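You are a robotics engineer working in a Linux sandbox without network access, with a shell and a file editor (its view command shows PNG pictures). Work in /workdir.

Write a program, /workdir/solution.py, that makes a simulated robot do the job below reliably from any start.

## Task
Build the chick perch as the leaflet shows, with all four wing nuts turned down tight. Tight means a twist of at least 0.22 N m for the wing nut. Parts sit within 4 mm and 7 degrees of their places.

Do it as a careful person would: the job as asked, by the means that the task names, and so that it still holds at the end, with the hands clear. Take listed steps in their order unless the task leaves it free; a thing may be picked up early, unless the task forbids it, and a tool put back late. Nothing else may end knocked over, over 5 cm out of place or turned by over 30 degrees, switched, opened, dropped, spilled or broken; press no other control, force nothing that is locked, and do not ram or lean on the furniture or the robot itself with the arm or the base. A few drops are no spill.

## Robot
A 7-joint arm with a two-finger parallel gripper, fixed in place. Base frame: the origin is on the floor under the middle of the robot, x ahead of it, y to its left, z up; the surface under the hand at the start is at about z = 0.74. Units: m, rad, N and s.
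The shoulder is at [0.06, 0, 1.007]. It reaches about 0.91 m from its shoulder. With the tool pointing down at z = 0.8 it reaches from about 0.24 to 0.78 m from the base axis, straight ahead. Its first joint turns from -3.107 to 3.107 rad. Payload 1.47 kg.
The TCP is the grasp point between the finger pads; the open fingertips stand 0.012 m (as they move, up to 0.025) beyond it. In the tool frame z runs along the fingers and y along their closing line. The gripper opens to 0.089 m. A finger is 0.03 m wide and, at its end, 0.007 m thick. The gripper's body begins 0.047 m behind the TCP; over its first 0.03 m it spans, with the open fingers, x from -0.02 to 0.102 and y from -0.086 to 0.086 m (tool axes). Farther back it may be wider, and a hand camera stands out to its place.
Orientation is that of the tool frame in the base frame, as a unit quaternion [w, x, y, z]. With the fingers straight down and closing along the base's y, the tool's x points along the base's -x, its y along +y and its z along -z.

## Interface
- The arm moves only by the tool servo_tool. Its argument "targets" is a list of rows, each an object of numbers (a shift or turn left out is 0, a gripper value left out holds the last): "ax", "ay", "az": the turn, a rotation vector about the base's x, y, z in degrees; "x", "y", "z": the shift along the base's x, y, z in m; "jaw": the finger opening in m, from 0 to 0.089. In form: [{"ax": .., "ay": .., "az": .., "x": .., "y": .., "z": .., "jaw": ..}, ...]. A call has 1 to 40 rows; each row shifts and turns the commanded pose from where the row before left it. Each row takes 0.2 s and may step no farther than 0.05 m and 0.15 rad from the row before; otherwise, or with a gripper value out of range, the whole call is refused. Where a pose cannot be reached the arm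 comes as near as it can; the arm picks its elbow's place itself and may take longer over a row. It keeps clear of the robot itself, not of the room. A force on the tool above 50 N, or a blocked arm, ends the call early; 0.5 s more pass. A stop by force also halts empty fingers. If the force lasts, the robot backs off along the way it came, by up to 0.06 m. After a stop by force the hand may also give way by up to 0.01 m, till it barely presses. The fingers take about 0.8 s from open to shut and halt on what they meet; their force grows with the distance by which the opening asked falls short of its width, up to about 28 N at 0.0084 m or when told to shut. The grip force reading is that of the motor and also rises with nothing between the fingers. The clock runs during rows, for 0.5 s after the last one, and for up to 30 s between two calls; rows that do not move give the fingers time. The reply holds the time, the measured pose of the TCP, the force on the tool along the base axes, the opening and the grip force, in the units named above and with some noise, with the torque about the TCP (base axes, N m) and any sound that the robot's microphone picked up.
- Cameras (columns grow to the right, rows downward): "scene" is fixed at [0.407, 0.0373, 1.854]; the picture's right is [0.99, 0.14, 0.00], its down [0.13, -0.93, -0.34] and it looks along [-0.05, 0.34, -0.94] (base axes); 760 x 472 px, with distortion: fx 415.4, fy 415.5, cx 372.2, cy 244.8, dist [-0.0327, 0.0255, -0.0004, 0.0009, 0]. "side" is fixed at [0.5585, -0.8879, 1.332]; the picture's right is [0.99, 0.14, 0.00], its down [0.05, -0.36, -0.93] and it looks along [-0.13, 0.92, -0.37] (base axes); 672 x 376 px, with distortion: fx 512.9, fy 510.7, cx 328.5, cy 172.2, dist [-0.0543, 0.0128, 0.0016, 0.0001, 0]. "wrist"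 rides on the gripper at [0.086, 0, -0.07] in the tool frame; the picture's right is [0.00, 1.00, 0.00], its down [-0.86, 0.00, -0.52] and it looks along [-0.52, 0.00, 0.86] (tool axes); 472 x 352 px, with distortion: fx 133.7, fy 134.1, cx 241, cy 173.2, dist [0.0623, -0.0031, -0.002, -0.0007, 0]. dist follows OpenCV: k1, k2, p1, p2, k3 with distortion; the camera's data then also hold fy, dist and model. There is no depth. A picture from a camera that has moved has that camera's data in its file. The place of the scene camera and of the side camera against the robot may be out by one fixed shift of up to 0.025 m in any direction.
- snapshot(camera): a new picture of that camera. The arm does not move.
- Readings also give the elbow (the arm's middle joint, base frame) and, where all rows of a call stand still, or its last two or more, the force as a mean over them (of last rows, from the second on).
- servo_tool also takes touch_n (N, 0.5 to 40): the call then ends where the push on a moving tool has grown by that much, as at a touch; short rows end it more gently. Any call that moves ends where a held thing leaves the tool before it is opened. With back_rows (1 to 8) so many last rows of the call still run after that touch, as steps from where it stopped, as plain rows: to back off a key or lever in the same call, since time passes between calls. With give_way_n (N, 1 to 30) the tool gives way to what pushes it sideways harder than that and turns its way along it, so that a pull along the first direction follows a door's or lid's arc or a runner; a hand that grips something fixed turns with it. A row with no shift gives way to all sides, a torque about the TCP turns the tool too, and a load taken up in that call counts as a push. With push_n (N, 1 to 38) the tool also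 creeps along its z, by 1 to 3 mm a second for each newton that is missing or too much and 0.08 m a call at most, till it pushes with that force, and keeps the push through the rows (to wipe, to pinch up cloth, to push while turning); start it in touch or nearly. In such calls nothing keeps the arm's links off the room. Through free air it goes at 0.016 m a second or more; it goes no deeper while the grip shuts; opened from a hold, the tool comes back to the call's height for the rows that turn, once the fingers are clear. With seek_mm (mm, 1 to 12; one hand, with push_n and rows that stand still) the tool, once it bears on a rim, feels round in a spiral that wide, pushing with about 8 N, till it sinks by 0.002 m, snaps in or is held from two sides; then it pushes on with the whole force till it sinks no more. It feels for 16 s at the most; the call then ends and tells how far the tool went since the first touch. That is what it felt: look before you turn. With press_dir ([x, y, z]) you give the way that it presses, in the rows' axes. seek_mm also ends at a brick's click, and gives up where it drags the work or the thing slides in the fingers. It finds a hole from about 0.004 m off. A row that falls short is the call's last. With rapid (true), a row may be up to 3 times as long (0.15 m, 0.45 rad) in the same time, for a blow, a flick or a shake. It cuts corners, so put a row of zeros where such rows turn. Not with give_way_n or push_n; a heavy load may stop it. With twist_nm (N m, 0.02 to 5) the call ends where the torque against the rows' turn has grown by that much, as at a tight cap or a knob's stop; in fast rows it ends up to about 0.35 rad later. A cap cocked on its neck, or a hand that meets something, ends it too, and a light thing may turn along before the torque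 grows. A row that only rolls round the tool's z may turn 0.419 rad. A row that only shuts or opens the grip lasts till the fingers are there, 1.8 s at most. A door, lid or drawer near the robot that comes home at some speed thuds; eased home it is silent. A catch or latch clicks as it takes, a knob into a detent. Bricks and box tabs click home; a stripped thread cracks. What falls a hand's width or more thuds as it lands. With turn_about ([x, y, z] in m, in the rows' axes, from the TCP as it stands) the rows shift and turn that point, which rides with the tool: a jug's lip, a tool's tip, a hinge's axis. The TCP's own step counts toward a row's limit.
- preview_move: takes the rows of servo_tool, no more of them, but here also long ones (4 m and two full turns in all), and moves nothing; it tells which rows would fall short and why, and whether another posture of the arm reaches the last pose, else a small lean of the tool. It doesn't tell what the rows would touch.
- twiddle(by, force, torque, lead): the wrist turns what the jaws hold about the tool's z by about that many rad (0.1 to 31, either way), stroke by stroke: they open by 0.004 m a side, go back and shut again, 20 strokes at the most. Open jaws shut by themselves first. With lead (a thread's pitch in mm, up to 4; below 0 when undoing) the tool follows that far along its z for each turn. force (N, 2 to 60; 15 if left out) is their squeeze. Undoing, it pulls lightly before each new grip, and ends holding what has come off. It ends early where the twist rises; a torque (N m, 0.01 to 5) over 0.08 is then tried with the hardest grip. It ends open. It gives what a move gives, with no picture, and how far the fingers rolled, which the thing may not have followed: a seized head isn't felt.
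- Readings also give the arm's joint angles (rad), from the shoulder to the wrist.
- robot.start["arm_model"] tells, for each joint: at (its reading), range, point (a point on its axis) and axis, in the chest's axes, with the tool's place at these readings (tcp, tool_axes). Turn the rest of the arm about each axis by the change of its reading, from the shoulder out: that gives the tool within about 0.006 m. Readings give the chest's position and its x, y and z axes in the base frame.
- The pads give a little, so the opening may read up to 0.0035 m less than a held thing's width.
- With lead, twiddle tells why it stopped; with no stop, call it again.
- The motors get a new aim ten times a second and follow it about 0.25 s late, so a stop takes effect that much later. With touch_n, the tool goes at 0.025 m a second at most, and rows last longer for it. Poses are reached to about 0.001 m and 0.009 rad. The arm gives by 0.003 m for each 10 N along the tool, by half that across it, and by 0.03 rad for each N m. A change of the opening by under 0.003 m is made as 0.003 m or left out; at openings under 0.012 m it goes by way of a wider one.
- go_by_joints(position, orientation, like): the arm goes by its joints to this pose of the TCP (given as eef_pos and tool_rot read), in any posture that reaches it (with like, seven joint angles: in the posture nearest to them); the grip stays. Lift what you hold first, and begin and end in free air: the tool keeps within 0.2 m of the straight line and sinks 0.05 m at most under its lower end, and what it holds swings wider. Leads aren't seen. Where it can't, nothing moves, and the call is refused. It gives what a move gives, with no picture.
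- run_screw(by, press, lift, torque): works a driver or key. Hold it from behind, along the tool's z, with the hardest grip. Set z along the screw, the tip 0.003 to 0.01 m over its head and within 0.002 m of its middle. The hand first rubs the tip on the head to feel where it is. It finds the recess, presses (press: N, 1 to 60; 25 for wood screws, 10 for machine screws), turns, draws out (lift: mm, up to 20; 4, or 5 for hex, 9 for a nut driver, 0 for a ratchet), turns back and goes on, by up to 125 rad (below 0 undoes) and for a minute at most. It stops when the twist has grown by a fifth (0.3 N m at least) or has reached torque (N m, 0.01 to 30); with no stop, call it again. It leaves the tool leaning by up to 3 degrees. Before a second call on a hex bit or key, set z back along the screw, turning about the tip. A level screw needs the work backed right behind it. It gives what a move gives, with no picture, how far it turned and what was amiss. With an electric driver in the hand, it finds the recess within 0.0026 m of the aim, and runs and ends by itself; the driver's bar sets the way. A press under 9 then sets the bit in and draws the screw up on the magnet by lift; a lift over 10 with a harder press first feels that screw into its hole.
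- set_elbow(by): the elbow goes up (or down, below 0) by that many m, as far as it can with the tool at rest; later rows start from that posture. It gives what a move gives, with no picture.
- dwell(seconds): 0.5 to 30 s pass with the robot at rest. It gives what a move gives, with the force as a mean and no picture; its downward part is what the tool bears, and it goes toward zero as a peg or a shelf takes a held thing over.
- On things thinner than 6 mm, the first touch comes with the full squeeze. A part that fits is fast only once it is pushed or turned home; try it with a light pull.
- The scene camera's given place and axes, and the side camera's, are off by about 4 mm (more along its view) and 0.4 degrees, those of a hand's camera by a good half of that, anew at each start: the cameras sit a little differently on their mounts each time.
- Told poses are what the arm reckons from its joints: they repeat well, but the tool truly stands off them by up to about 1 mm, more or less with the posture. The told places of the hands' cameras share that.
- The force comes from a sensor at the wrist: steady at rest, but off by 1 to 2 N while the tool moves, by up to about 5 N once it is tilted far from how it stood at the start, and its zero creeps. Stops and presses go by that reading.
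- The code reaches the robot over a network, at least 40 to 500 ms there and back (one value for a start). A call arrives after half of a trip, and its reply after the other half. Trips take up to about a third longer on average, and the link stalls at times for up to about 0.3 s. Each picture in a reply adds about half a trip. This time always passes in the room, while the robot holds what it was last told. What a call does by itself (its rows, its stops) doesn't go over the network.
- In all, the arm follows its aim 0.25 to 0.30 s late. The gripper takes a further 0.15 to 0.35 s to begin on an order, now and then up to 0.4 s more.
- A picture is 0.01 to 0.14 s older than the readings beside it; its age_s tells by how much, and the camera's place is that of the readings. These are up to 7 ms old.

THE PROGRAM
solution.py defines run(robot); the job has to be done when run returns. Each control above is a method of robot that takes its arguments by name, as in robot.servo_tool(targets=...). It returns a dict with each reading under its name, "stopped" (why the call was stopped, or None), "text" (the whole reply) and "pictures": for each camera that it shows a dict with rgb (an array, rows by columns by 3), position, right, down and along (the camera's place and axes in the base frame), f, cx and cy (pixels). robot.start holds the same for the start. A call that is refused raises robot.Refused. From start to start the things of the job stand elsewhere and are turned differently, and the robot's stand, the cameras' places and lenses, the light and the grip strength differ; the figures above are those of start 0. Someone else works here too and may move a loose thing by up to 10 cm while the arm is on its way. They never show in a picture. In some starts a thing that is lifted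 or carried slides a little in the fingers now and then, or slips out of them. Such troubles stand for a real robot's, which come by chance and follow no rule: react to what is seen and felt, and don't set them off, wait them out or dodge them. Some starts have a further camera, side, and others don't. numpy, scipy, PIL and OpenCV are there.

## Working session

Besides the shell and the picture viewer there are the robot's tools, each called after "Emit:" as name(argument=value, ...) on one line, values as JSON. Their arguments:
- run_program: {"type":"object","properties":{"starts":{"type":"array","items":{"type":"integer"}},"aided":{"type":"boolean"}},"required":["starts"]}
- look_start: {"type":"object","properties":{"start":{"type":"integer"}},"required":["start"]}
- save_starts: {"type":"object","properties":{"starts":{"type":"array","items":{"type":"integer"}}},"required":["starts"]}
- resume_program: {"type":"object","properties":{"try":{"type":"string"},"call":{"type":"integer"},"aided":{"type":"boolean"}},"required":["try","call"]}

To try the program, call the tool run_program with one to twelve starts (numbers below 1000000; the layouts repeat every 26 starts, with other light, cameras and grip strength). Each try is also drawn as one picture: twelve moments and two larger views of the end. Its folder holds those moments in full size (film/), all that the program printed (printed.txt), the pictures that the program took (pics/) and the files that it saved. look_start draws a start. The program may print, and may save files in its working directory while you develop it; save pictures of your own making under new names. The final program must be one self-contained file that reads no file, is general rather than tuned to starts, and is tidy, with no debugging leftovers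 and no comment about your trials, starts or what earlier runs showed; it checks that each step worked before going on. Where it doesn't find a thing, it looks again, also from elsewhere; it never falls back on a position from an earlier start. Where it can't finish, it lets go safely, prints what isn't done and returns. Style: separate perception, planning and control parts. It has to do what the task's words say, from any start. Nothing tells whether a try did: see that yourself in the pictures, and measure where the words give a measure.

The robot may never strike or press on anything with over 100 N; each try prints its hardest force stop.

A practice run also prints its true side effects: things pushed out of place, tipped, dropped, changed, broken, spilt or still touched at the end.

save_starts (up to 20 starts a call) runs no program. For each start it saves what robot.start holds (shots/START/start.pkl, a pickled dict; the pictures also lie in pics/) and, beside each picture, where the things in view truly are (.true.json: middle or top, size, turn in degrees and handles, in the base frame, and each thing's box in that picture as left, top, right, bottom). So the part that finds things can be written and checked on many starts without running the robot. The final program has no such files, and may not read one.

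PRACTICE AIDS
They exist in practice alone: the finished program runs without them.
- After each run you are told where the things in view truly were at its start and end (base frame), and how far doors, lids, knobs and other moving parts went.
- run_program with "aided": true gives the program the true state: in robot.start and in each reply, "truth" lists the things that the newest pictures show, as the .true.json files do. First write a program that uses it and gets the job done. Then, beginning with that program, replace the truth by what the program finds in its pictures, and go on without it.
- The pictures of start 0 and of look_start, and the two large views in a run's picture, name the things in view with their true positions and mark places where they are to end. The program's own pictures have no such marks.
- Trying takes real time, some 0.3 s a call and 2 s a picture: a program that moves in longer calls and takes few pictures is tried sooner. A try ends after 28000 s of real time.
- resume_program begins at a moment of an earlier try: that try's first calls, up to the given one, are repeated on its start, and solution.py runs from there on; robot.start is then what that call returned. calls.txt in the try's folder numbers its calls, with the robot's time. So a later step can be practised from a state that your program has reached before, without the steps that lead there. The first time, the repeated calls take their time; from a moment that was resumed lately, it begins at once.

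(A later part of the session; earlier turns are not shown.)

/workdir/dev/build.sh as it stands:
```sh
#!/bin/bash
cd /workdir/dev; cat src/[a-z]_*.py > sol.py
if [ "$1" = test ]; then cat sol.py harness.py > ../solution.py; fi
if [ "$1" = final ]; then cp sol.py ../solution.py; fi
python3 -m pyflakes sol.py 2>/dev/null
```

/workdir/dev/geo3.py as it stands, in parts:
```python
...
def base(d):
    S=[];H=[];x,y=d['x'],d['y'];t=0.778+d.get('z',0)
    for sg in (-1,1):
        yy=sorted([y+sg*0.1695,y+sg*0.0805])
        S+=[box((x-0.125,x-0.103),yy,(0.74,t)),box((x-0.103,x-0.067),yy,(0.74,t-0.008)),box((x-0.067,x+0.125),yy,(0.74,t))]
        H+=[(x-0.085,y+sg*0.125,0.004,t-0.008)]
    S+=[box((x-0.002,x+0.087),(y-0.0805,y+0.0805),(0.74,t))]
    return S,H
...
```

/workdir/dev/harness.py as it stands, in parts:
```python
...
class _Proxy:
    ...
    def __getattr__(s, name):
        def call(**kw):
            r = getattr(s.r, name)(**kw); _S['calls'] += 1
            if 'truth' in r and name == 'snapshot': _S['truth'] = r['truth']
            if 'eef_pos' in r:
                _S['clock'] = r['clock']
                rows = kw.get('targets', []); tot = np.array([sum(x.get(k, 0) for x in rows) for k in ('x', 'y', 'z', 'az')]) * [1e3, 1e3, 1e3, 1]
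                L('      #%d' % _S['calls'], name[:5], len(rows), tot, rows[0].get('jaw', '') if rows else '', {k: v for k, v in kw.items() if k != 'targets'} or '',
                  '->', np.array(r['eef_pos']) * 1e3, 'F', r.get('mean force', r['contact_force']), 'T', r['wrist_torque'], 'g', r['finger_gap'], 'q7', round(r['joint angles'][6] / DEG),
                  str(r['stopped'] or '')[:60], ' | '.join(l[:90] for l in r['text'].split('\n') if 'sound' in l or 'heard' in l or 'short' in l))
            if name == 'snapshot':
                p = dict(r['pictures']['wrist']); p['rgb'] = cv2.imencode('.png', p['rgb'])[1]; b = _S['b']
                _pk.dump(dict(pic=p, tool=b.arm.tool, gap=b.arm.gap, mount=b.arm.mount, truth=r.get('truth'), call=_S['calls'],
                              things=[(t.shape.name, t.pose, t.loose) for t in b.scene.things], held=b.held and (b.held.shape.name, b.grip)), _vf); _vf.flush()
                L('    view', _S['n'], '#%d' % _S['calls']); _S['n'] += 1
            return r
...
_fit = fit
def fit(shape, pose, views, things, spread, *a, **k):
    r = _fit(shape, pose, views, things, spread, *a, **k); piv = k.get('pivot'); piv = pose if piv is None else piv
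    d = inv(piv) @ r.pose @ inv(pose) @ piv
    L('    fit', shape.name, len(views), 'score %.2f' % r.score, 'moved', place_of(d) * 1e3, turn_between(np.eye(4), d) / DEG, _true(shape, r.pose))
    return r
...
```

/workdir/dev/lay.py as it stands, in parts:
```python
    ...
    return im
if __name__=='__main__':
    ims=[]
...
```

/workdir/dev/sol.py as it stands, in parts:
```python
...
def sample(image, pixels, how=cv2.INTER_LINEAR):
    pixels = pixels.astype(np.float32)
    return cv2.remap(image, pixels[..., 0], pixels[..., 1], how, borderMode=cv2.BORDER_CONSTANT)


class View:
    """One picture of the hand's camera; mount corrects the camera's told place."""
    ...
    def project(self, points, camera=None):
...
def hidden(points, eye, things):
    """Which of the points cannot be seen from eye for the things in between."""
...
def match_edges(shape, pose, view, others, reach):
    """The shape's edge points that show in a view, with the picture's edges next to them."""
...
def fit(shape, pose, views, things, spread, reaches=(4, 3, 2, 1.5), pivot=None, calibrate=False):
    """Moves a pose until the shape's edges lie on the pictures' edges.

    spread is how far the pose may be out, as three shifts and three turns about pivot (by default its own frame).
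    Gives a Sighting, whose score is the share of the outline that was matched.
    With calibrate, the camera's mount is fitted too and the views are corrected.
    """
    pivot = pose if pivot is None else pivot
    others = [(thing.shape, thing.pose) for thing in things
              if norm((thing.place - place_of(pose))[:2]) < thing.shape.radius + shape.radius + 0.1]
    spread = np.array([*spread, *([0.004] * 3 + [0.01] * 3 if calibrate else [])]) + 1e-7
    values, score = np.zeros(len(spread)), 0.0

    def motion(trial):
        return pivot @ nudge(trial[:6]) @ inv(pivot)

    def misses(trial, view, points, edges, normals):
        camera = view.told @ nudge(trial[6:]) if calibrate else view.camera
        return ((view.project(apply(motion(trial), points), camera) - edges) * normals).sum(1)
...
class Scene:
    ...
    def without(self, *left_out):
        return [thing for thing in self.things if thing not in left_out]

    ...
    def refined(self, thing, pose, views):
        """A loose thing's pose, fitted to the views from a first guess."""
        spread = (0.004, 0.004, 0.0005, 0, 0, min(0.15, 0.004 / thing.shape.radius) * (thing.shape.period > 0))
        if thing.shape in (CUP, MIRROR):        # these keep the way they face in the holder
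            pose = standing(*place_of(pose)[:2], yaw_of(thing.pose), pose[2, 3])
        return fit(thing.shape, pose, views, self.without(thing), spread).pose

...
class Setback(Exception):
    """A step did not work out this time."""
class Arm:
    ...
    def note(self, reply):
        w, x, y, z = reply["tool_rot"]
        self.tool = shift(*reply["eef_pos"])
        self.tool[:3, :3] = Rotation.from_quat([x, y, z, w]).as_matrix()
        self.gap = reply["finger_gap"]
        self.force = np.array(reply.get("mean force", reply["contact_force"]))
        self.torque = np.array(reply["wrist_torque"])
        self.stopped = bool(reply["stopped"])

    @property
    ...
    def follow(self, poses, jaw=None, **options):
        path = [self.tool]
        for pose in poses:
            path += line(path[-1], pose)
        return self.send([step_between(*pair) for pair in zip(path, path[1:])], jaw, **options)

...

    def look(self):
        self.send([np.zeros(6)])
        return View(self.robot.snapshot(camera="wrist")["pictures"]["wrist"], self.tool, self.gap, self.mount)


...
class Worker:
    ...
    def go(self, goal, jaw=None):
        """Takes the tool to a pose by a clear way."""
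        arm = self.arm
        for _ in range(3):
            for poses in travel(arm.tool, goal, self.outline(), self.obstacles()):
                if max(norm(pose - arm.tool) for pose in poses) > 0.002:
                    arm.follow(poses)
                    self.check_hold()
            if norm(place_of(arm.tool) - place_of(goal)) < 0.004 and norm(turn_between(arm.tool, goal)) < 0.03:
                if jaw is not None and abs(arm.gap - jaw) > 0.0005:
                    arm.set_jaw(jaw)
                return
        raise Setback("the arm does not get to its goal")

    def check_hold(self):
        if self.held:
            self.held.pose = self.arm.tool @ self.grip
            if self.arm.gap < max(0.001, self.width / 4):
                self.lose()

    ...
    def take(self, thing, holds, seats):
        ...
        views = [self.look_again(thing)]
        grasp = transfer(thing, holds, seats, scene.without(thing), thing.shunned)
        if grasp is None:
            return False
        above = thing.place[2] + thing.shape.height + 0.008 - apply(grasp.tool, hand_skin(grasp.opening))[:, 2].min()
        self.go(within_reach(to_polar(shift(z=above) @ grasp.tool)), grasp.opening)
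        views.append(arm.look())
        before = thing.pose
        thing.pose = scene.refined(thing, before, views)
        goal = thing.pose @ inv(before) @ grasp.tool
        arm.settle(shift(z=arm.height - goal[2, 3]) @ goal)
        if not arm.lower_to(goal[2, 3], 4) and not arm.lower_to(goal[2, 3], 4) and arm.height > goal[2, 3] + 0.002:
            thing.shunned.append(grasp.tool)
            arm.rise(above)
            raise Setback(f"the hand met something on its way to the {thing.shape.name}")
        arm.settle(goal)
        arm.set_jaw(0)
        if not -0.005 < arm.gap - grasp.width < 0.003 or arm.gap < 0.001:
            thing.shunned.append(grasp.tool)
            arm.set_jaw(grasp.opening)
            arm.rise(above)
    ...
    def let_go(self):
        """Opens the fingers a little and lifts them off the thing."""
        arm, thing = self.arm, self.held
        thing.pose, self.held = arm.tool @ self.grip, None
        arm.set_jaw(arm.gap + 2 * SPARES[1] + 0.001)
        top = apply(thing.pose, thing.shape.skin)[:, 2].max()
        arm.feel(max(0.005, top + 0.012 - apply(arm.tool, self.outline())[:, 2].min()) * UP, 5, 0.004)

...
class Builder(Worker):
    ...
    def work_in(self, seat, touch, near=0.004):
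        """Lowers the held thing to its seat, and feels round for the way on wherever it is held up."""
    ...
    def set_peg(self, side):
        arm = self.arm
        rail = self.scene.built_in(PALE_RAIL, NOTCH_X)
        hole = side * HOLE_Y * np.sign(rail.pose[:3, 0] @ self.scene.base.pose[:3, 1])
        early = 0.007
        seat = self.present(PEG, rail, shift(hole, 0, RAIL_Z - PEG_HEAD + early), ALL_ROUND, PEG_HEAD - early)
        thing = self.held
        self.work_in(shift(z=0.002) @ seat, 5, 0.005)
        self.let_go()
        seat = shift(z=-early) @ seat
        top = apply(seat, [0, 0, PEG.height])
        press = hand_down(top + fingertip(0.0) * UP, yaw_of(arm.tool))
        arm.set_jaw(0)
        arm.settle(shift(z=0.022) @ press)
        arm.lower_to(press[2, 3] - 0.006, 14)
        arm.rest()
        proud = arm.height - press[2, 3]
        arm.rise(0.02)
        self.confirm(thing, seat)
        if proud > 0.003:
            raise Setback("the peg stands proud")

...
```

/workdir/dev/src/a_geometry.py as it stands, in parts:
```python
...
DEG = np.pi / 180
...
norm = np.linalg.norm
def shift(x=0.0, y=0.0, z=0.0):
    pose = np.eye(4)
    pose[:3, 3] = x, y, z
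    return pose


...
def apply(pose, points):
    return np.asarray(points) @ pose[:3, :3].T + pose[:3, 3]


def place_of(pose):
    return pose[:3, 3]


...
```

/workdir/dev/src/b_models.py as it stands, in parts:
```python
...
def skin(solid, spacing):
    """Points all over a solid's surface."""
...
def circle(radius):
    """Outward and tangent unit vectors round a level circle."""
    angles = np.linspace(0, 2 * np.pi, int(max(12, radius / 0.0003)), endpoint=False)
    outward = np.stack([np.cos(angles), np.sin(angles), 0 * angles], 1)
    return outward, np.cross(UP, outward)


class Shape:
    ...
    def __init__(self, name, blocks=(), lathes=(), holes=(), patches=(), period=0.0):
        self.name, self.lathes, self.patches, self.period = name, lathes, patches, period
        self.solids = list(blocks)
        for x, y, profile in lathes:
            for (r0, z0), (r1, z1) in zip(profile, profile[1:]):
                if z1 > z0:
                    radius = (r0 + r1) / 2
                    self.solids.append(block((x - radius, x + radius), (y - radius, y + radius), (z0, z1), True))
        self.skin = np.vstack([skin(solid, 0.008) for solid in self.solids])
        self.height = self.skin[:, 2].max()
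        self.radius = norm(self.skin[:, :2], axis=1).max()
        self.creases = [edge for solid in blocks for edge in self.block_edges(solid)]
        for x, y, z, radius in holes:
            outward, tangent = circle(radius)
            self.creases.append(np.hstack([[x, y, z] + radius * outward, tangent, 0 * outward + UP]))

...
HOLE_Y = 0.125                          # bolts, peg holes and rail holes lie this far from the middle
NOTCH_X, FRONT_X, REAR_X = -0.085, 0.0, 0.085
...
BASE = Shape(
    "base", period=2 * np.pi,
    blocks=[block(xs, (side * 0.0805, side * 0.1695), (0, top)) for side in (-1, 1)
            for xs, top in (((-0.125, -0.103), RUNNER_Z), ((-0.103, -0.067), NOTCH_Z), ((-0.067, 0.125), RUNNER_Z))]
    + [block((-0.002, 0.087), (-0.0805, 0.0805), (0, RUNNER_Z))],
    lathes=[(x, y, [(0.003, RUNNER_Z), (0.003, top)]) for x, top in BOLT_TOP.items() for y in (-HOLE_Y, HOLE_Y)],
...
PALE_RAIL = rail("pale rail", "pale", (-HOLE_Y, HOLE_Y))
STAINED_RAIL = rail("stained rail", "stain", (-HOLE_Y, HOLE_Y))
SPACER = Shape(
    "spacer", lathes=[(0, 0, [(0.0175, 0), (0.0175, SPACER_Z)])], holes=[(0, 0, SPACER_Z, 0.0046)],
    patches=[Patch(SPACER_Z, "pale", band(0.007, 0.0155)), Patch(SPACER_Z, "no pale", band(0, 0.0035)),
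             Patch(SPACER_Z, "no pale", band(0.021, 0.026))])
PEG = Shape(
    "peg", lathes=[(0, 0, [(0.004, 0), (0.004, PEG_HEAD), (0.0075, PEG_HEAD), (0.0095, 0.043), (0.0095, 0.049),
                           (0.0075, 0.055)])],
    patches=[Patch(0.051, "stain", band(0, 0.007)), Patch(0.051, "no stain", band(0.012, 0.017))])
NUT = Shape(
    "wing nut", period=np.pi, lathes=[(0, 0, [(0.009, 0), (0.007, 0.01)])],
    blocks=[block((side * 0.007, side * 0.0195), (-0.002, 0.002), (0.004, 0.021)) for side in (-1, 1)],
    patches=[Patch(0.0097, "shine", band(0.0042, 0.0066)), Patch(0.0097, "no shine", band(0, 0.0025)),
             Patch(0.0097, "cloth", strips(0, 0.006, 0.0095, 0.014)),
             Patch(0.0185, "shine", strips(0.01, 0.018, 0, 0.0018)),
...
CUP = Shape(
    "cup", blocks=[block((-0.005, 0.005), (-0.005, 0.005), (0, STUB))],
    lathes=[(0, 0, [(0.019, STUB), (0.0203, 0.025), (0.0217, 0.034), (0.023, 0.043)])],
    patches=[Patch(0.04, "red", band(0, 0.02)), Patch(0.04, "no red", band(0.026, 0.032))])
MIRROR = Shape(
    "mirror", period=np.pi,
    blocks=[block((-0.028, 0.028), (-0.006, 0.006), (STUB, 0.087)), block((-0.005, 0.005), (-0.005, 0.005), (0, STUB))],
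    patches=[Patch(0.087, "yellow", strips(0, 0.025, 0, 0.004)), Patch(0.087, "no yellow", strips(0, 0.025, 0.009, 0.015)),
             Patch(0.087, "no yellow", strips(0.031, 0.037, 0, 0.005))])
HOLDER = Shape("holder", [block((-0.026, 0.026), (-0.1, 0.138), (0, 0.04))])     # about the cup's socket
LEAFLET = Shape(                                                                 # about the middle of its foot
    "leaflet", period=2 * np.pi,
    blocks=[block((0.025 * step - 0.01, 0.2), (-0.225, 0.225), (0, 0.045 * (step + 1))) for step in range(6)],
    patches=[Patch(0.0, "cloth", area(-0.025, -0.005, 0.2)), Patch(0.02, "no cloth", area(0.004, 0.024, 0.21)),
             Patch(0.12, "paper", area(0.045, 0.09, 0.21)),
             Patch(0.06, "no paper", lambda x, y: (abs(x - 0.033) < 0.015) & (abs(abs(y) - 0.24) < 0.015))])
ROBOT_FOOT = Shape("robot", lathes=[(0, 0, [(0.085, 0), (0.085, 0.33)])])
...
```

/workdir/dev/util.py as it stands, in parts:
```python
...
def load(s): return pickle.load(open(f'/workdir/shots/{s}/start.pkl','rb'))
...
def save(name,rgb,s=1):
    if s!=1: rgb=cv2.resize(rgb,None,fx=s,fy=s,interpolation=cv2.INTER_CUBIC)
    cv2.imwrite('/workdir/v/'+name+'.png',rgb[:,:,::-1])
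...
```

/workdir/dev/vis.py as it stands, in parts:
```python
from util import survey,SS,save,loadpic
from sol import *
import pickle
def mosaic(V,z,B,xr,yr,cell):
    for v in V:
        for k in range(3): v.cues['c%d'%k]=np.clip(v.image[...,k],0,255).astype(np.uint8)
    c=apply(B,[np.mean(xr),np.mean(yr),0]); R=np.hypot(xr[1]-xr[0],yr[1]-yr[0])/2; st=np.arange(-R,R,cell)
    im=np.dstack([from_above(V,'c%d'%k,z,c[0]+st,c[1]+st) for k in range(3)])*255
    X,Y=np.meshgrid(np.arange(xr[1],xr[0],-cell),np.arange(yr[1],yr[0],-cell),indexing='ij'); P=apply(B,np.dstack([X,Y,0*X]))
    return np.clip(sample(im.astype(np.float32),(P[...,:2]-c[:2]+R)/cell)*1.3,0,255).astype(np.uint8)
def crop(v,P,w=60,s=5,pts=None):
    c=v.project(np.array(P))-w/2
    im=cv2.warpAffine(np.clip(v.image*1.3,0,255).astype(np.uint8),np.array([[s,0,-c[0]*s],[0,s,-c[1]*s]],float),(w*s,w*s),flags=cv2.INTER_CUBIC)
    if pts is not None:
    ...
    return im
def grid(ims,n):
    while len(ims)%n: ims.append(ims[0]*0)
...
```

```bash
cd /workdir/runs/020_start6; grep -v "^      #" log.txt | grep -v "view\|grasp cost" | cut -c1-130 | sed -n 1,120p
```

```text
  > survey t=0
    spot base [0.97]
    spot leaflet [0.69, 0.4, 0.39, 0.38, 0.34, 0.31]
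    fit base 6 score 0.71 moved [-0.5  0.6 -0. ] [ 0.  -0.   0.2] 
    fit base 32 score 0.73 moved [-0.8 -1.6  0.3] [-0.   0.  -0.2] 
    spot pale rail [0.98]
    fit pale rail 38 score 0.97 moved [-0.8  0.5  0.2] [0.  0.  0.4] err[-0.  -0.5  0.7] yaw0.2 tilt0
    spot stained rail [0.94, 0.91]
    fit stained rail 38 score 0.83 moved [ 1.4 -0.1 -0.1] [-0.   0.  -0.1] err[ 0.6 -0.7  0.4] yaw0.0 tilt0
    fit stained rail 38 score 0.83 moved [ 1.3 -0.5  0.1] [ 0.  -0.   0.8] err[ 0.  -1.2  0.6] yaw0.2 tilt0
    spot mirror [0.89]
    fit mirror 38 score 0.49 moved [-0.3 -0.1 -0.1] [ 0.  -0.  -0.4] err[-0.2 -1.1  0.4] yaw-0.4 tilt0
    spot cup [0.87]
    fit cup 38 score 0.57 moved [-0.1  0.8  0.6] [ 0.  0. -0.] err[-0.3 -1.3  1.1] yaw0.0 tilt0
    fit holder 38 score 0.66 moved [-0.   0.6  0. ] [ 0.  -0.  -0.1] 
    spot spacer [0.92, 0.91, 0.91, 0.91, 0.87, 0.8]
    fit spacer 38 score 0.89 moved [-0.   0.1 -0.2] [ 0. -0.  0.] err[-0.8 -0.9  0.3] yaw0.0 tilt0
    fit spacer 38 score 0.88 moved [-0.1 -0.1 -0.1] [ 0. -0.  0.] err[ 0.1 -1.1  0.4] yaw0.0 tilt0
    fit spacer 38 score 0.80 moved [-0.1 -0.3 -0.1] [ 0.  0. -0.] err[ 0.1 -1.3  0.4] yaw0.0 tilt0
    fit spacer 38 score 0.80 moved [ 0.3 -0.8 -0.2] [ 0. -0.  0.] err[-0.5 -1.8  0.3] yaw0.0 tilt0
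    fit spacer 38 score 0.78 moved [-0.5  0.1 -0.1] [0. 0. 0.] err[-0.4 -1.9  0.4] yaw0.0 tilt0
    fit spacer 38 score 0.85 moved [ 0.4  0.7 -0.2] [ 0. -0.  0.] err[-0.4 -1.3  0.3] yaw0.0 tilt0
    spot peg [0.97, 0.91, 0.63, 0.66, 0.63, 0.61, 0.64, 0.58]
    fit peg 38 score 0.55 moved [ 0.6 -0.2  0.1] [-0. -0. -0.] err[-0.3 -1.2  0.6] yaw0.0 tilt0
    fit peg 38 score 0.62 moved [0.3 0.2 0.2] [ 0. -0. -0.] err[-0.5 -1.8  0.7] yaw0.0 tilt0
    spot wing nut [0.42, 0.35, 0.36, 0.34]
    fit wing nut 38 score 0.64 moved [ 1.   0.1 -0. ] [ 0.   0.  -1.3] err[-0.1 -0.9  0.5] yaw-0.8 tilt0
    fit wing nut 38 score 0.73 moved [ 0.6 -0.  -0. ] [-0.  -0.   2.1] err[-0.1 -1.   0.5] yaw-0.1 tilt0
    fit wing nut 38 score 0.68 moved [ 0.8 -0.5  0.2] [ 0.  -0.  -0.5] notruth
    fit wing nut 38 score 0.66 moved [0.5 0.1 0.2] [-0.   0.   2.5] err[ 0.1 -1.2  0.7] yaw-0.6 tilt0
  > lay_pale_rail t=188
  > present pale rail base    t=188
  > take pale rail   t=188
  > look_again pale rail t=188
    spot pale rail [0.69]
    fit pale rail 1 score 0.95 moved [-2.   0.2 -0.2] [0.  0.  0.4] err[-1.  -0.7  0.5] yaw0.1 tilt0
    fit pale rail 2 score 0.96 moved [ 0.1 -0.1 -0.5] [-0. -0. -0.] err[-1.1 -0.7 -0. ] yaw0.1 tilt0
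    fit pale rail 1 score 0.83 moved [-0.5  0.2  0. ] [-0.1 -0.3  0.1] err[ 0.2 -1.7 -0.9] yaw0.1 tilt0
    fit base 1 score 0.82 moved [ 0.4  0.8 -0.2] [-0.  0.  0.] 
    fit pale rail 1 score 0.85 moved [-0.3 -0.1  0.1] [ 0.  -0.2 -0.1] err[-0.1 -2.3 -0.3] yaw-0.2 tilt0
    fit base 2 score 0.77 moved [ 0.1 -0.2 -0. ] [0. 0. 0.] 
  > work_in   t=242
  > let_go t=250
  > confirm pale rail  t=253
    fit pale rail 1 score 0.96 moved [-0.5  0.4 -1.1] [-0.  -0.  -0.1] err[ 0.8 -1.8 -0.6] yaw-0.2 tilt0
  > set_peg  t=254
  > present peg pale rail    t=254
  > take peg   t=254
  > look_again peg t=254
    spot peg [1.0]
    fit peg 1 score 0.46 moved [-0.6 -0.2  0. ] [ 0. -0. -0.] err[-0.9 -1.4  0.7] yaw0.0 tilt0
    fit peg 2 score 0.60 moved [0.2 0.3 0. ] [ 0.  0. -0.] err[-0.6 -1.1  0.7] yaw0.0 tilt0
    fit peg 1 score 0.51 moved [-0.2  0.2 -0.4] [-0.2 -1.5 -0. ] err[-0.9 -0.8  0.7] yaw0.0 tilt1
    fit base 1 score 0.79 moved [-0.4 -0.7  0.3] [ 0. -0. -0.] 
    fit pale rail 1 score 0.75 moved [-1.5  0.3 -0.2] [ 0.  -0.   0.2] err[ 0.4 -1.1  0.7] yaw-0.0 tilt0
    fit peg 1 score 0.48 moved [0.  0.2 0.1] [-0.1  0.5 -0. ] err[-0.3 -0.7  0.8] yaw0.0 tilt2
    fit base 2 score 0.80 moved [-0.3  0.2  0.2] [ 0. -0. -0.] 
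    fit pale rail 2 score 0.80 moved [-0.2 -0.2  0.1] [ 0.  0. -0.] err[ 0.1 -0.8  1. ] yaw-0.1 tilt0
  > work_in    t=292
  > let_go t=358
  > confirm peg  t=371
    fit peg 1 score 0.76 moved [-0.8 -0.5  0.4] [ 0. -0.  0.] err[-0.3  0.4  0.4] yaw0.0 tilt0
  > set_peg  t=371
  > present peg pale rail    t=371
  > take peg   t=371
  > look_again peg t=371
    spot peg [1.0]
    fit peg 1 score 0.66 moved [-0.1  0.3  0. ] [ 0. -0. -0.] err[-0.6 -1.5  0.7] yaw0.0 tilt0
    fit peg 2 score 0.54 moved [-0.1 -0.2  0.1] [-0.  0. -0.] err[-0.7 -1.7  0.8] yaw0.0 tilt0
    fit peg 1 score 0.43 moved [-0.1  0.2 -0.7] [-0.2 -0.9 -0. ] err[ 0.1 -0.9  1.2] yaw0.0 tilt2
    fit base 1 score 0.65 moved [ 0.3 -0.4  0.1] [-0.  -0.   0.1] 
    fit pale rail 1 score 0.76 moved [ 1.7  0.1 -0.1] [-0.   0.  -0.1] err[ 0.5 -1.9  1. ] yaw-0.1 tilt0
    fit peg 1 score 0.52 moved [0.1 0.  0. ] [ 0.   0.6 -0. ] err[ 0.7 -1.1  0.3] yaw0.0 tilt2
    fit base 2 score 0.64 moved [-0.3  0.  -0.1] [-0. -0.  0.] 
    fit pale rail 2 score 0.81 moved [ 0.1 -0.1 -0. ] [ 0.  0. -0.] err[ 0.2 -2.   0.9] yaw-0.1 tilt0
  > work_in    t=400
  > let_go t=406
  > confirm peg  t=419
    fit peg 1 score 0.80 moved [-0.7  0.3  1.3] [-0. -0.  0.] err[-0.3 -1.2  2.2] yaw0.0 tilt0
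  > set_spacer    t=420
  > present spacer base    t=420
  > take spacer   t=420
  > look_again spacer t=420
    spot spacer [0.95]
    fit spacer 1 score 0.93 moved [-0.3  0.3  0. ] [ 0. -0.  0.] err[-1.1 -0.6  0.3] yaw0.0 tilt0
    fit spacer 2 score 0.82 moved [ 0.1  0.  -0.3] [ 0. -0.  0.] err[-1.  -0.6  0.1] yaw0.0 tilt0
    fit spacer 1 score 0.86 moved [-0.8  0.5 -0.2] [-0.2 -1.4 -0. ] err[-0.9 -1.4  0.1] yaw0.0 tilt0
    fit base 1 score 0.66 moved [-0.4  0.5 -0.2] [-0.  -0.  -0.1] 
    fit spacer 1 score 0.64 moved [ 0.   0.1 -1.6] [-0.2  1.1 -0. ] err[-1.1 -1.1  1.2] yaw0.0 tilt1
    fit base 2 score 0.71 moved [-0.  -0.  -0.3] [-0. -0.  0.] 
  > work_in    t=458
  > let_go t=472
  > confirm spacer  t=475
    fit spacer 1 score 0.67 moved [-0.3 -0.1 -1. ] [-0.  0.  0.] err[-0.5 -1.1 -0.5] yaw0.0 tilt0
  > set_spacer    t=476
  > present spacer base    t=476
  > take spacer   t=476
  > look_again spacer t=476
    spot spacer [1.0]
    fit spacer 1 score 0.90 moved [-0.1  0.3 -0.2] [-0.  0.  0.] err[-0.5 -1.   0.2] yaw0.0 tilt0
    fit spacer 2 score 0.77 moved [-0.   0.1 -0. ] [ 0. -0.  0.] err[-0.5 -1.   0.2] yaw0.0 tilt0
    fit spacer 1 score 0.60 moved [-0.7  0.5 -0.5] [-0.3 -2.  -0. ] err[-0.4 -1.2  0.6] yaw0.0 tilt0
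    fit base 1 score 0.73 moved [ 0.4 -0.2 -0.1] [-0.  -0.   0.1] 
    fit spacer 1 score 0.68 moved [-0.3  0.2 -0.3] [ 0.   0.6 -0. ] err[ 0.1 -1.1 -0. ] yaw0.0 tilt2
    fit base 2 score 0.81 moved [-0.1 -0.1  0.2] [-0. -0. -0.] 
  > work_in    t=516
  > let_go t=528
  > confirm spacer  t=532
    fit spacer 1 score 0.70 moved [ 0.7 -0.1  0.3] [-0.  0. -0.] err[ 0.5 -0.4  0.9] yaw0.0 tilt0
  > set_spacer    t=533
  > present spacer base    t=533
  > take spacer   t=533
  > look_again spacer t=533
    spot spacer [0.98]
    fit spacer 1 score 0.86 moved [-0.5 -0.1 -0.1] [-0. -0.  0.] err[-0.4 -1.2  0.3] yaw0.0 tilt0
    fit spacer 2 score 0.83 moved [ 0.2  0.1 -0.3] [ 0. -0.  0.] err[-0.2 -1.1 -0. ] yaw0.0 tilt0
    fit spacer 1 score 0.72 moved [-1.   0.5 -0.2] [-0.3 -0.9  0. ] err[-1.4 -0.1 -0. ] yaw0.0 tilt0
    fit base 1 score 0.73 moved [-0.3  0.1 -0. ] [0. 0. 0.] 
    fit spacer 1 score 0.59 moved [-0.8  0.2 -0. ] [-0.1  2.  -0. ] err[-1.5 -0.6 -0.4] yaw0.0 tilt1
    fit base 2 score 0.77 moved [-0.1 -0.2 -0.1] [ 0. -0. -0.] 
```

```bash
cd /workdir/runs/020_start6; awk '/> hang_rail/{f=1} f' log.txt | cut -c1-200 | head -24
```

```text
  > hang_rail   t=791
  > present stained rail base    t=791
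    grasp cost 0.3 open 50 lean 0
    grasp cost 0.1 open 50 lean 0
  > take stained rail   t=791
  > look_again stained rail t=791
      #571 servo 2 [ 0. -0. 40. -0.]   -> [549.6 225.1 943.2] F [0.4, -0.7, -0.1] T [0.09, 0.06, -0.01] g 0.0456 q7 30  
      #572 servo 8 [-89.1 140.8   0.   12.4]   -> [460.5 365.9 942.9] F [0.7, -1.0, -0.2] T [0.13, 0.11, 0.02] g 0.0456 q7 39  
      #573 servo 3 [ -0.   -0.  -54.7   0.2]   -> [460.8 366.  888.4] F [0.7, -0.7, 0.0] T [0.1, 0.1, 0.02] g 0.0456 q7 41  
      #574 servo 1 [0. 0. 0. 0.]   -> [460.8 366.  888.4] F [0.59, -0.62, 0.03] T [0.11, 0.07, 0.02] g 0.0456 q7 41  
    view 87 #575
    spot stained rail [0.99]
    fit stained rail 1 score 0.89 moved [-0.3 -0.2 -0.2] [-0.  -0.   0.6] err[ 0.4 -1.1  0.4] yaw0.0 tilt0
    grasp cost 0.1 open 50 lean 0
      #576 servo 9 [ 83.   43.2   0.  -53. ]   -> [541.5 406.8 888.5] F [0.9, -0.6, -0.3] T [0.08, 0.16, 0.0] g 0.0456 q7 81  out of reach, approached as far as the arm can: row 9 (row 9: joint 1 at i
      #577 servo 4 [  2.3   2.4 -98.8  -2.1]   -> [542.4 406.5 880.6] F [0.9, -0.8, -0.3] T [0.11, 0.16, 0.01] g 0.0456 q7 83  out of reach, approached as far as the arm can: row 1 (row 1: joint 1 at 
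      #578 servo 1 [ 1.4  2.7  0.  -1.1]   -> [542.5 406.6 880.5] F [0.7, -0.6, 0.1] T [0.07, 0.11, 0.0] g 0.0456 q7 82  
      #579 servo 4 [  1.3   2.6 -90.8  -1.2]   -> [543.7 406.8 873.8] F [0.6, -0.7, -0.1] T [0.08, 0.09, -0.01] g 0.0456 q7 83  out of reach, approached as far as the arm can: row 1 (row 1: joint 1 at
      #580 servo 1 [ 0.1  2.4  0.  -0.6]   -> [543.5 406.7 873.5] F [0.8, -0.6, -0.1] T [0.08, 0.12, -0.01] g 0.0456 q7 83  
      #581 servo 4 [  0.3   2.5 -83.8  -0.1]   -> [545.2 405.6 863.6] F [0.5, -0.9, 0.0] T [0.12, 0.09, 0.0] g 0.0456 q7 84  out of reach, approached as far as the arm can: row 1 (row 1: joint 1 at it
!! SETBACK the arm does not get to its goal
  > hang_rail   t=803
  > present stained rail base    t=803
    grasp cost 0.3 open 50 lean 0
```

```bash
cd /workdir/runs/020_start6; awk '/> set_peg/{f++} f==1' log.txt | grep "^      #" | cut -c7-150 | sed -n 22,62p; echo; grep -B8 -A1 "hand met" log.txt | cut -c1-190;  grep -o "q7 [-0-9]*" log.txt | awk '{print $2}' | sort -n | sed -n '1p;$p'
```

```text
#221 servo 2 [  0.1   0.  -28.8   0.2]   -> [380.  -24.4 856.5] F [0.4, -0.7, -0.6] T [0.11, 0.07, 0.0] g 0.0189 q7 5  
#222 servo 1 [1. 0. 1. 0.]   -> [381.6 -24.3 858.2] F [0.3, -0.4, -0.3] T [0.07, 0.02, 0.01] g 0.0189 q7 5  
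#223 servo 1 [-1.  0. -1.  0.]   -> [380.6 -24.1 857.3] F [0.1, -0.7, -0.3] T [0.11, 0.02, 0.0] g 0.0189 q7 5  
#224 servo 1 [0. 0. 0. 0.]   -> [380.5 -24.2 857.4] F [0.5, -0.5, 0.0] T [0.08, 0.07, 0.0] g 0.0189 q7 5  
#225 servo 1 [0. 0. 0. 0.]   -> [380.6 -24.2 857.4] F [0.4, -0.61, -0.17] T [0.09, 0.1, 0.0] g 0.0189 q7 5  
#227 servo 1 [0. 1. 0. 0.]   -> [380.6 -23.2 857.1] F [0.6, -0.5, -0.3] T [0.09, 0.08, 0.0] g 0.0189 q7 5  
#228 servo 19 [  0.    0.  -37.5   0. ]  {'touch_n': 5} -> [381.  -23.  831.4] F [0.5, -0.3, 0.6] T [0.04, 0.06, 0.0] g 0.0189 q7 4 stopped in r
#229 servo 12 [  0.    0.  -11.8   0. ]  {'touch_n': 5} -> [381.2 -23.  831.4] F [0.3, -0.8, 0.5] T [0.12, 0.05, 0.0] g 0.0189 q7 4 stopped in r
#230 servo 1 [0. 0. 3. 0.]   -> [380.8 -23.1 834.8] F [0.5, -0.5, -0.2] T [0.08, 0.07, 0.0] g 0.0189 q7 4  
#231 servo 1 [-1.  0.  0.  0.]   -> [379.7 -23.2 834.7] F [0.4, -0.6, -0.1] T [0.09, 0.03, 0.0] g 0.0189 q7 4  
#232 servo 8 [  0.    0.  -15.1   0. ]  {'touch_n': 5} -> [379.8 -23.1 831.6] F [0.3, -1.1, 0.3] T [0.14, 0.04, 0.01] g 0.0189 q7 4 stopped in r
#233 servo 13 [  0.   0. -12.   0.]  {'touch_n': 5} -> [380.1 -23.3 831.6] F [1.5, -0.6, 0.3] T [0.11, 0.0, 0.0] g 0.0189 q7 4 stopped in row 5:
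#234 servo 1 [0. 0. 3. 0.]   -> [379.5 -23.2 833.9] F [1.3, -0.7, -0.7] T [0.11, -0.02, 0.0] g 0.0189 q7 4  
#235 servo 1 [1. 1. 0. 0.]   -> [380.4 -22.3 834.1] F [0.2, -0.8, 0.0] T [0.05, 0.06, 0.01] g 0.0189 q7 4  
#236 servo 1 [0. 0. 0. 0.]   -> [380.4 -22.6 834.1] F [0.4, -0.8, -0.1] T [0.04, 0.09, 0.01] g 0.0189 q7 3  
#237 servo 1 [0. 0. 0. 0.]   -> [380.3 -22.5 834.1] F [0.1, -0.9, -0.4] T [0.14, 0.0, 0.0] g 0.0189 q7 4  
#238 servo 8 [  0.    0.  -14.5   0. ]  {'touch_n': 5} -> [380.7 -22.3 831.9] F [0.1, -0.8, 0.6] T [0.11, 0.06, 0.0] g 0.0189 q7 4 stopped in ro
#239 servo 13 [  0.    0.  -12.3   0. ]  {'touch_n': 5} -> [380.8 -22.4 831.9] F [0.3, -0.7, 0.5] T [0.09, 0.03, 0.01] g 0.0189 q7 4 stopped in 
#240 servo 1 [0. 0. 3. 0.]   -> [380.6 -22.6 835. ] F [0.4, -0.4, -0.4] T [0.07, 0.05, 0.0] g 0.0189 q7 4  
#241 servo 1 [ 0. -1.  0.  0.]   -> [380.8 -23.5 834.7] F [0.4, -0.6, -0.2] T [0.1, 0.06, -0.01] g 0.0189 q7 4  
#242 servo 8 [  0.    0.  -15.1   0. ]  {'touch_n': 5} -> [381.1 -23.4 831.7] F [0.3, -0.8, 0.5] T [0.11, 0.07, 0.0] g 0.0189 q7 4 stopped in ro
#243 servo 13 [  0.    0.  -12.1   0. ]  {'touch_n': 5} -> [381.1 -23.5 831.7] F [0.4, -0.5, 0.8] T [0.09, 0.09, 0.01] g 0.0189 q7 4 stopped in 
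#244 servo 1 [0. 0. 3. 0.]   -> [380.7 -23.6 834.9] F [0.6, -0.6, -0.2] T [0.09, 0.08, 0.0] g 0.0189 q7 4  
#245 servo 1 [-1. -1.  0.  0.]   -> [380.1 -24.3 835. ] F [1.3, 0.2, 0.2] T [0.13, 0.07, 0.0] g 0.0189 q7 4  
#246 servo 8 [  0.    0.  -15.4   0. ]  {'touch_n': 5} -> [380.7 -24.4 831.4] F [1.4, -0.6, 0.0] T [0.09, -0.04, 0.01] g 0.0189 q7 4 stopped in 
#247 servo 12 [  0.    0.  -11.8   0. ]  {'touch_n': 5} -> [380.4 -24.5 831.4] F [0.9, -0.7, 0.6] T [0.13, -0.02, 0.0] g 0.0189 q7 4 stopped in 
#248 servo 1 [0. 0. 3. 0.]   -> [379.6 -24.6 834.2] F [1.6, -0.6, -0.6] T [0.08, -0.02, 0.0] g 0.0189 q7 4  
#249 servo 1 [0. 0. 0. 0.]   -> [380.  -23.7 834.3] F [1.3, -1.1, -0.2] T [0.08, -0.04, 0.0] g 0.0189 q7 4  
#250 servo 1 [ 0. -1.  0.  0.]   -> [380.  -24.6 834.3] F [0.8, -0.6, 0.2] T [0.14, -0.01, 0.0] g 0.0189 q7 4  
#251 servo 8 [  0.    0.  -14.7   0. ]  {'touch_n': 5} -> [380.2 -24.7 831.3] F [2.2, -0.2, -0.4] T [0.09, -0.02, -0.01] g 0.0189 q7 3 stopped i
#252 servo 12 [  0.    0.  -11.7   0. ]  {'touch_n': 5} -> [380.3 -24.7 831.2] F [1.9, -0.6, 0.5] T [0.12, 0.01, 0.0] g 0.0189 q7 3 stopped in r
#253 servo 1 [0. 0. 3. 0.]   -> [379.2 -24.9 834.4] F [1.6, -0.5, -0.5] T [0.1, 0.01, -0.01] g 0.0189 q7 4  
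#254 servo 1 [0.  3.1 0.  0. ]   -> [379.4 -22.1 834.6] F [1.2, -1.6, 0.0] T [0.09, 0.0, 0.0] g 0.0189 q7 4  
#255 servo 8 [  0.   0. -15.   0.]  {'touch_n': 5} -> [379.4 -22.  831.5] F [0.5, -0.6, 0.4] T [0.12, 0.0, 0.0] g 0.0189 q7 4 stopped in row 3: 
#256 servo 12 [  0.    0.  -11.9   0. ]  {'touch_n': 5} -> [379.5 -22.1 831.5] F [0.2, -0.9, 0.4] T [0.13, 0.02, 0.01] g 0.0189 q7 4 stopped in 
#257 servo 1 [0. 0. 3. 0.]   -> [379.5 -21.9 834.8] F [0.2, -0.4, -0.1] T [0.07, 0.0, 0.0] g 0.0189 q7 4  
#258 servo 1 [2.1 0.  0.  0. ]   -> [381.7 -21.9 834.4] F [0.4, -0.8, -0.2] T [0.13, 0.06, 0.0] g 0.0189 q7 4  
#259 servo 8 [  0.    0.  -14.8   0. ]  {'touch_n': 5} -> [381.7 -21.9 831.7] F [0.3, -0.6, 0.7] T [0.09, 0.06, 0.0] g 0.0189 q7 4 stopped in ro
#260 servo 13 [  0.    0.  -12.1   0. ]  {'touch_n': 5} -> [381.7 -21.9 831.7] F [0.1, -0.7, 0.4] T [0.09, 0.03, -0.01] g 0.0189 q7 4 stopped in
#261 servo 1 [0. 0. 3. 0.]   -> [381.6 -22.  834.6] F [0.2, -0.6, 0.1] T [0.1, 0.02, 0.0] g 0.0189 q7 4  
#262 servo 1 [ 0.  -2.1  0.   0. ]   -> [382.1 -24.1 834.5] F [-0.2, 0.0, 0.2] T [0.11, -0.02, -0.01] g 0.0189 q7 3  

      #451 servo 1 [0. 0. 0. 0.] 0.051  -> [290.5 103.7 815.4] F [0.76, -0.67, -0.01] T [0.08, 0.11, 0.0] g 0.0508 q7 10  
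      #452 servo 1 [0. 0. 0. 0.]   -> [290.5 103.7 815.4] F [0.79, -0.65, -0.01] T [0.09, 0.15, 0.0] g 0.0508 q7 10  
    view 69 #453
    fit spacer 2 score 0.28 moved [-0.  -0.  -0.1] [ 0. -0.  0.] err[-26.4  47.7   0.2] yaw0.0 tilt0
      #454 servo 1 [0. 0. 0. 0.]   -> [290.5 103.5 815.3] F [0.7, -0.8, 0.0] T [0.1, 0.11, 0.01] g 0.0508 q7 9  
      #455 servo 16 [  0.    0.  -30.1   0. ]  {'touch_n': 4} -> [290.9 104.  800. ] F [0.6, -0.5, 0.6] T [0.05, 0.11, 0.0] g 0.0508 q7 9 stopped in row 10: the force on the tool changed by 
      #456 servo 8 [  0.    0.  -14.8   0. ]  {'touch_n': 4} -> [291.1 104.2 800. ] F [0.9, -0.5, 0.5] T [0.04, 0.14, 0.01] g 0.0508 q7 9 stopped in row 2: the force on the tool changed by a
      #457 servo 4 [ 0.   0.  30.1  0. ]   -> [290.7 103.7 830.6] F [0.6, -0.5, -0.2] T [0.05, 0.09, 0.01] g 0.0508 q7 9  
!! SETBACK the hand met something on its way to the spacer
  > set_spacer    t=614
-131
142
```

```bash
cd /workdir/dev; cat > vw.py <<'E'
from vis import *
import glob,sys
SH={s.name:s for s in (BASE,PALE_RAIL,STAINED_RAIL,SPACER,PEG,NUT,CUP,MIRROR,HOLDER,LEAFLET,ROBOT_FOOT)}
def recs(run):
    f=open(glob.glob(f'/workdir/runs/{run}*/views.pkl')[0],'rb'); out=[]
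    while True:
        try: out.append(pickle.load(f))
        except EOFError: return out
def view(r,mount=None):
    p=dict(r['pic']); p['rgb']=cv2.imdecode(p['rgb'],1)
    return View(p,r['tool'],r['gap'],r['mount'] if mount is None else mount)
def edges(shape,pose,v,others=()):
    m=match_edges(shape,pose,v,list(others),2); return None if m is None else m[0]
def full(r,s=2,mark=True):
    v=view(r); im=cv2.resize(np.clip(v.image[:275]*1.25,0,255).astype(np.uint8),None,fx=s,fy=s,interpolation=cv2.INTER_CUBIC)
    if mark:
        th=[(SH[n],p) for n,p,l in r['things'] if n not in('robot','leaflet')]
        for sh,p in th:
            e=edges(sh,p,v,[t for t in th if t[1] is not p])
            if e is not None:
                for u in v.project(e): cv2.circle(im,tuple(((u+.5)*s-.5).round().astype(int)),0,(255,0,255),-1)
    return im
if __name__=='__main__':
    R=recs(sys.argv[1]); n=list(map(int,sys.argv[2:]))
    save('a',grid([full(R[i],2 if len(n)<=2 else 1.5 if len(n)<=6 else 1) for i in n],1 if len(n)==1 else 2 if len(n)<=6 else 3))
E
cat > t.py <<'E'
from vw import *
R=recs('020'); ims=[]
for i in (43,44,45,46,47,49,50,51):
    r=R[i]; v=view(r)
    ps=[p for n,p,l in r['things'] if n=='peg']; p=min(ps,key=lambda p:norm(place_of(p)-place_of(r['tool'])))
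    if r['held']: p=r['tool']@r['held'][1]
    v.image=v.image*1.5
    ims.append(crop(v,apply(p,[0,0,0.03]),70,4)); ims.append(crop(v,apply(p,[0,0,0.03]),70,4,edges(PEG,p,v)))
save('a',grid(ims,6))
E
python3 t.py
```

```text
(no output)
```

View /workdir/v/a.png

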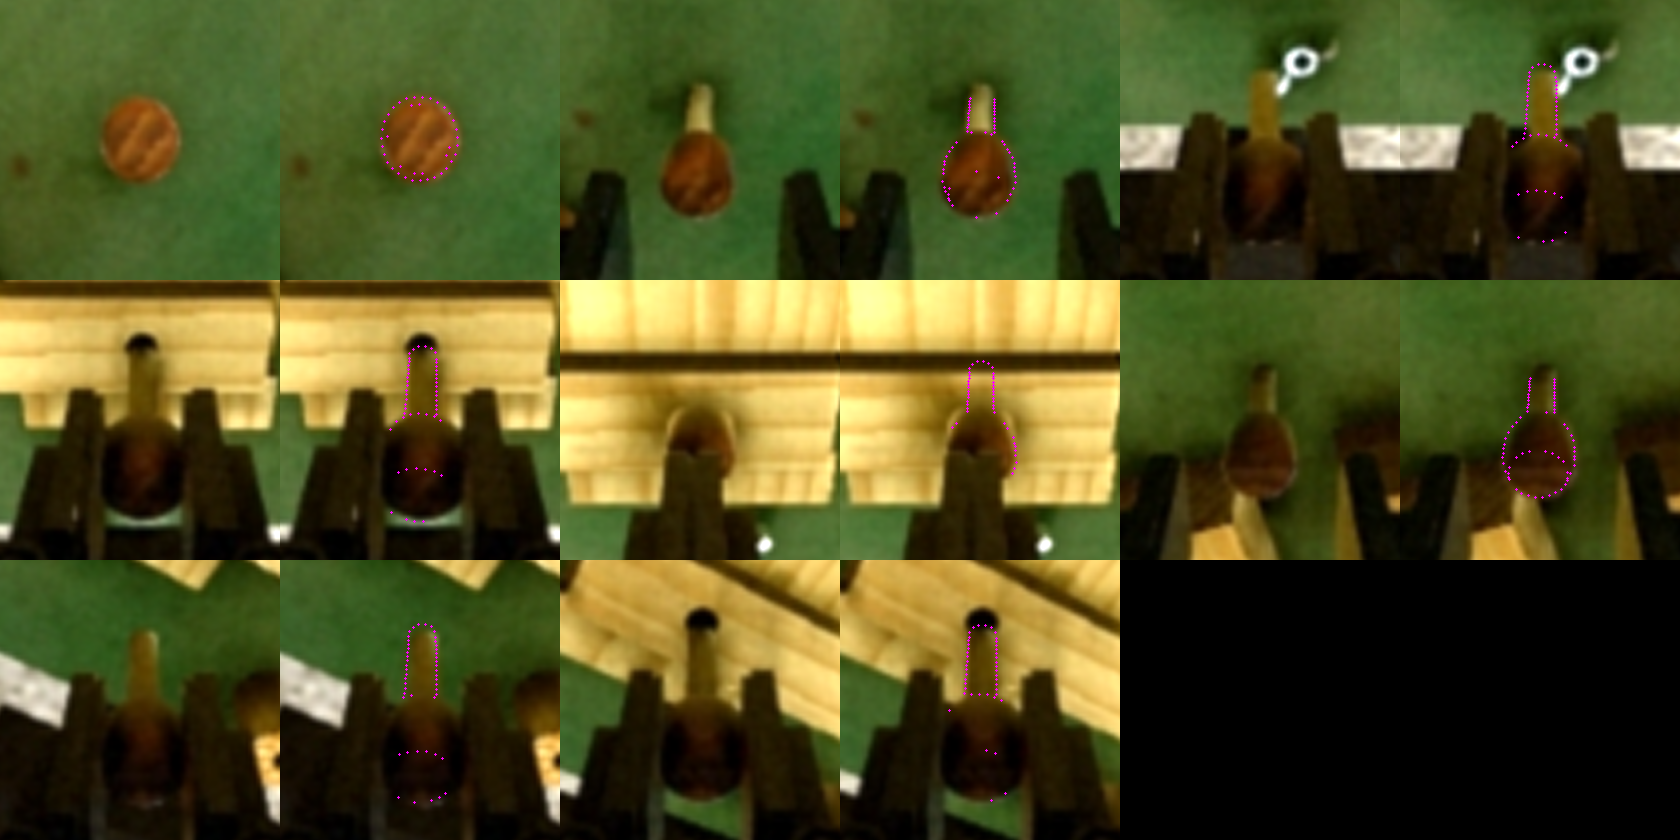

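```bash
cd /workdir/dev; cat > ed.py <<'E'
def sub(f,old,new,n=1):
    p='/workdir/dev/'+(f if f.endswith('.py') else 'src/'+{'a':'a_geometry','b':'b_models','c':'c_perception','d':'d_scene','e':'e_planning','f':'f_control','g':'g_job','h':'h_steps'}[f]+'.py'); s=open(p).read()
    if isinstance(old,tuple):
        i=s.index(old[0]); j=s.index(old[1],i+1) if old[1] else len(s); s=s[:i]+new+s[j:]
    else:
        assert s.count(old)>=1,('missing',old); assert n==0 or s.count(old)==n,('count',s.count(old),old); s=s.replace(old,new)
    open(p,'w').write(s)
E
python3 - <<'E'
from ed import sub
sub('f','''        self.stopped = bool(reply["stopped"])
''','''        self.joints = np.array(reply["joint angles"])
        self.stopped = bool(reply["stopped"])
''')
sub('f','''    def look(self):''','''    def raise_elbow(self):
        """Brings an elbow that has drifted sideways back over the arm."""
        if abs(self.joints[2]) > 0.25:
            self.note(self.robot.set_elbow(by=0.1))

    def look(self):''')
sub('g','''                    arm.follow(poses)
                    self.check_hold()
''','''                    arm.follow(poses)
                    self.check_hold()
                    arm.raise_elbow()
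''')
sub('g','''        thing.pose = scene.refined(thing, before, views)
''','''        thing.pose = scene.refined(thing, before, views)
        if not shows(thing, views[-1], scene.without(thing)):
            thing.pose, thing.lost = before, True
            raise Setback(f"the {thing.shape.name} is no longer where it was")
''')
sub('c','''def fit(shape''','''def shows(thing, view, things):
    """Whether a view bears out that a thing is at its pose: it covers the cloth there, and has edges."""
    eye, points = place_of(view.camera), apply(thing.pose, thing.shape.core)
    pixels = view.project(points)[None]
    seen = (sample(view.free, pixels, cv2.INTER_NEAREST)[0] > 0) & ~hidden(points, eye, nearby(thing.shape, thing.pose, things))
    if seen.mean() < 0.2:
        return True
    bare = sample(view.cues["cloth"], pixels)[0][seen].mean() / 255
    return bare < (0.7 if thing.shape is NUT else 0.2) and fit(thing.shape, thing.pose, [view], things, [0.0005] * 6, (2,)).score > 0.3


def nearby(shape, pose, things):
    return [(thing.shape, thing.pose) for thing in things
            if norm((thing.place - place_of(pose))[:2]) < thing.shape.radius + shape.radius + 0.1]


def fit(shape''')
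sub('c','''    others = [(thing.shape, thing.pose) for thing in things
              if norm((thing.place - place_of(pose))[:2]) < thing.shape.radius + shape.radius + 0.1]
''','''    others = nearby(shape, pose, things)
''')
sub('b','''        self.height = self.skin''','''        self.core = np.vstack([skin(solid._replace(half=0.7 * solid.half), 0.008) for solid in self.solids])
        self.height = self.skin''')
sub('g','''        self.work_in(shift(z=0.002) @ seat, 5, 0.005)
        self.let_go()
''','''        self.work_in(shift(z=0.019) @ seat, 5)
        seat[:2, 3] = apply(self.scene.base.pose, [NOTCH_X, side * HOLE_Y, 0])[:2]
        self.work_in(shift(z=0.002) @ seat, 5, 0.005)
        self.let_go()
''')
sub('harness.py',''''q7', round(r['joint angles'][6] / DEG)''',''''q', np.round(np.array(r['joint angles'])[[0, 1, 2, 4, 6]] / DEG).astype(int)''')
E
./build.sh test
```

```text
(no output)
```

Emit:
run_program(starts=[6], aided=true)

```text
start 6: the program ran to its end; ended at 2201 s after 1722 calls; force stops 0; side effects: none; picture: runs/021_start6/film.png
truly, at the start (base frame, m): pale rail middle [0.483, 0.321, 0.749], turned -1.0 degrees; stained rail middle [0.514, 0.416, 0.749], turned -11.0 degrees; stained rail middle [0.519, 0.553, 0.749], turned -162.0 degrees; round spacer middle [0.422, -0.404, 0.762], turned 169.0 degrees; round spacer middle [0.291, 0.105, 0.762], turned 85.0 degrees; round spacer middle [0.32, -0.287, 0.762], turned 117.0 degrees; round spacer middle [0.343, -0.356, 0.762], turned 168.0 degrees; round spacer middle [0.714, 0.077, 0.762], turned -170.0 degrees; round spacer middle [0.353, -0.133, 0.762], turned -33.0 degrees; wooden peg middle [0.62, -0.086, 0.767], turned -138.0 degrees; wooden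 peg middle [0.546, -0.423, 0.767], turned -111.0 degrees; treat cup middle [0.565, -0.25, 0.784], turned -90.0 degrees; small mirror middle [0.565, -0.325, 0.806], turned 0.0 degrees; wing nut middle [0.367, -0.198, 0.75], turned -112.0 degrees; wing nut middle [0.436, -0.267, 0.75], turned 25.0 degrees; wing nut middle [0.291, -0.039, 0.75], turned 131.0 degrees
truly, at the end (base frame, m): pale rail middle [0.379, 0.099, 0.779], turned 90.0 degrees; stained rail middle [0.464, 0.099, 0.832], turned 90.0 degrees; stained rail middle [0.549, 0.098, 0.877], turned 90.0 degrees; round spacer middle [0.549, 0.224, 0.8], turned -114.0 degrees; round spacer middle [0.463, 0.224, 0.8], turned 84.0 degrees; round spacer middle [0.549, -0.026, 0.8], turned 170.0 degrees; round spacer middle [0.549, -0.027, 0.845], turned -146.0 degrees; round spacer middle [0.549, 0.224, 0.845], turned 145.0 degrees; round spacer middle [0.464, -0.027, 0.8], turned -33.0 degrees; wooden peg middle [0.378, 0.223, 0.779], turned -90.0 degrees; wooden peg middle [0.379, -0.026, 0.779], turned -61.0 degrees; treat cup middle [0.464, 0.099, 0.846], turned 1.0 degrees; small mirror middle [0.549, 0.097, 0.913], turned -90.0 degrees; wing nut middle [0.548, 0.224, 0.897], turned 91.0 degrees; wing nut middle [0.549, -0.026, 0.897], turned 85.0 degrees; wing nut middle [0.463, 0.224, 0.852], turned -67.0 degrees
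#965 hang_rail the rail does not go over the bolts
#1573 work_in the cup does not go in
The chick perch is built.
cpu 28 s, views 127, calls 1722
```

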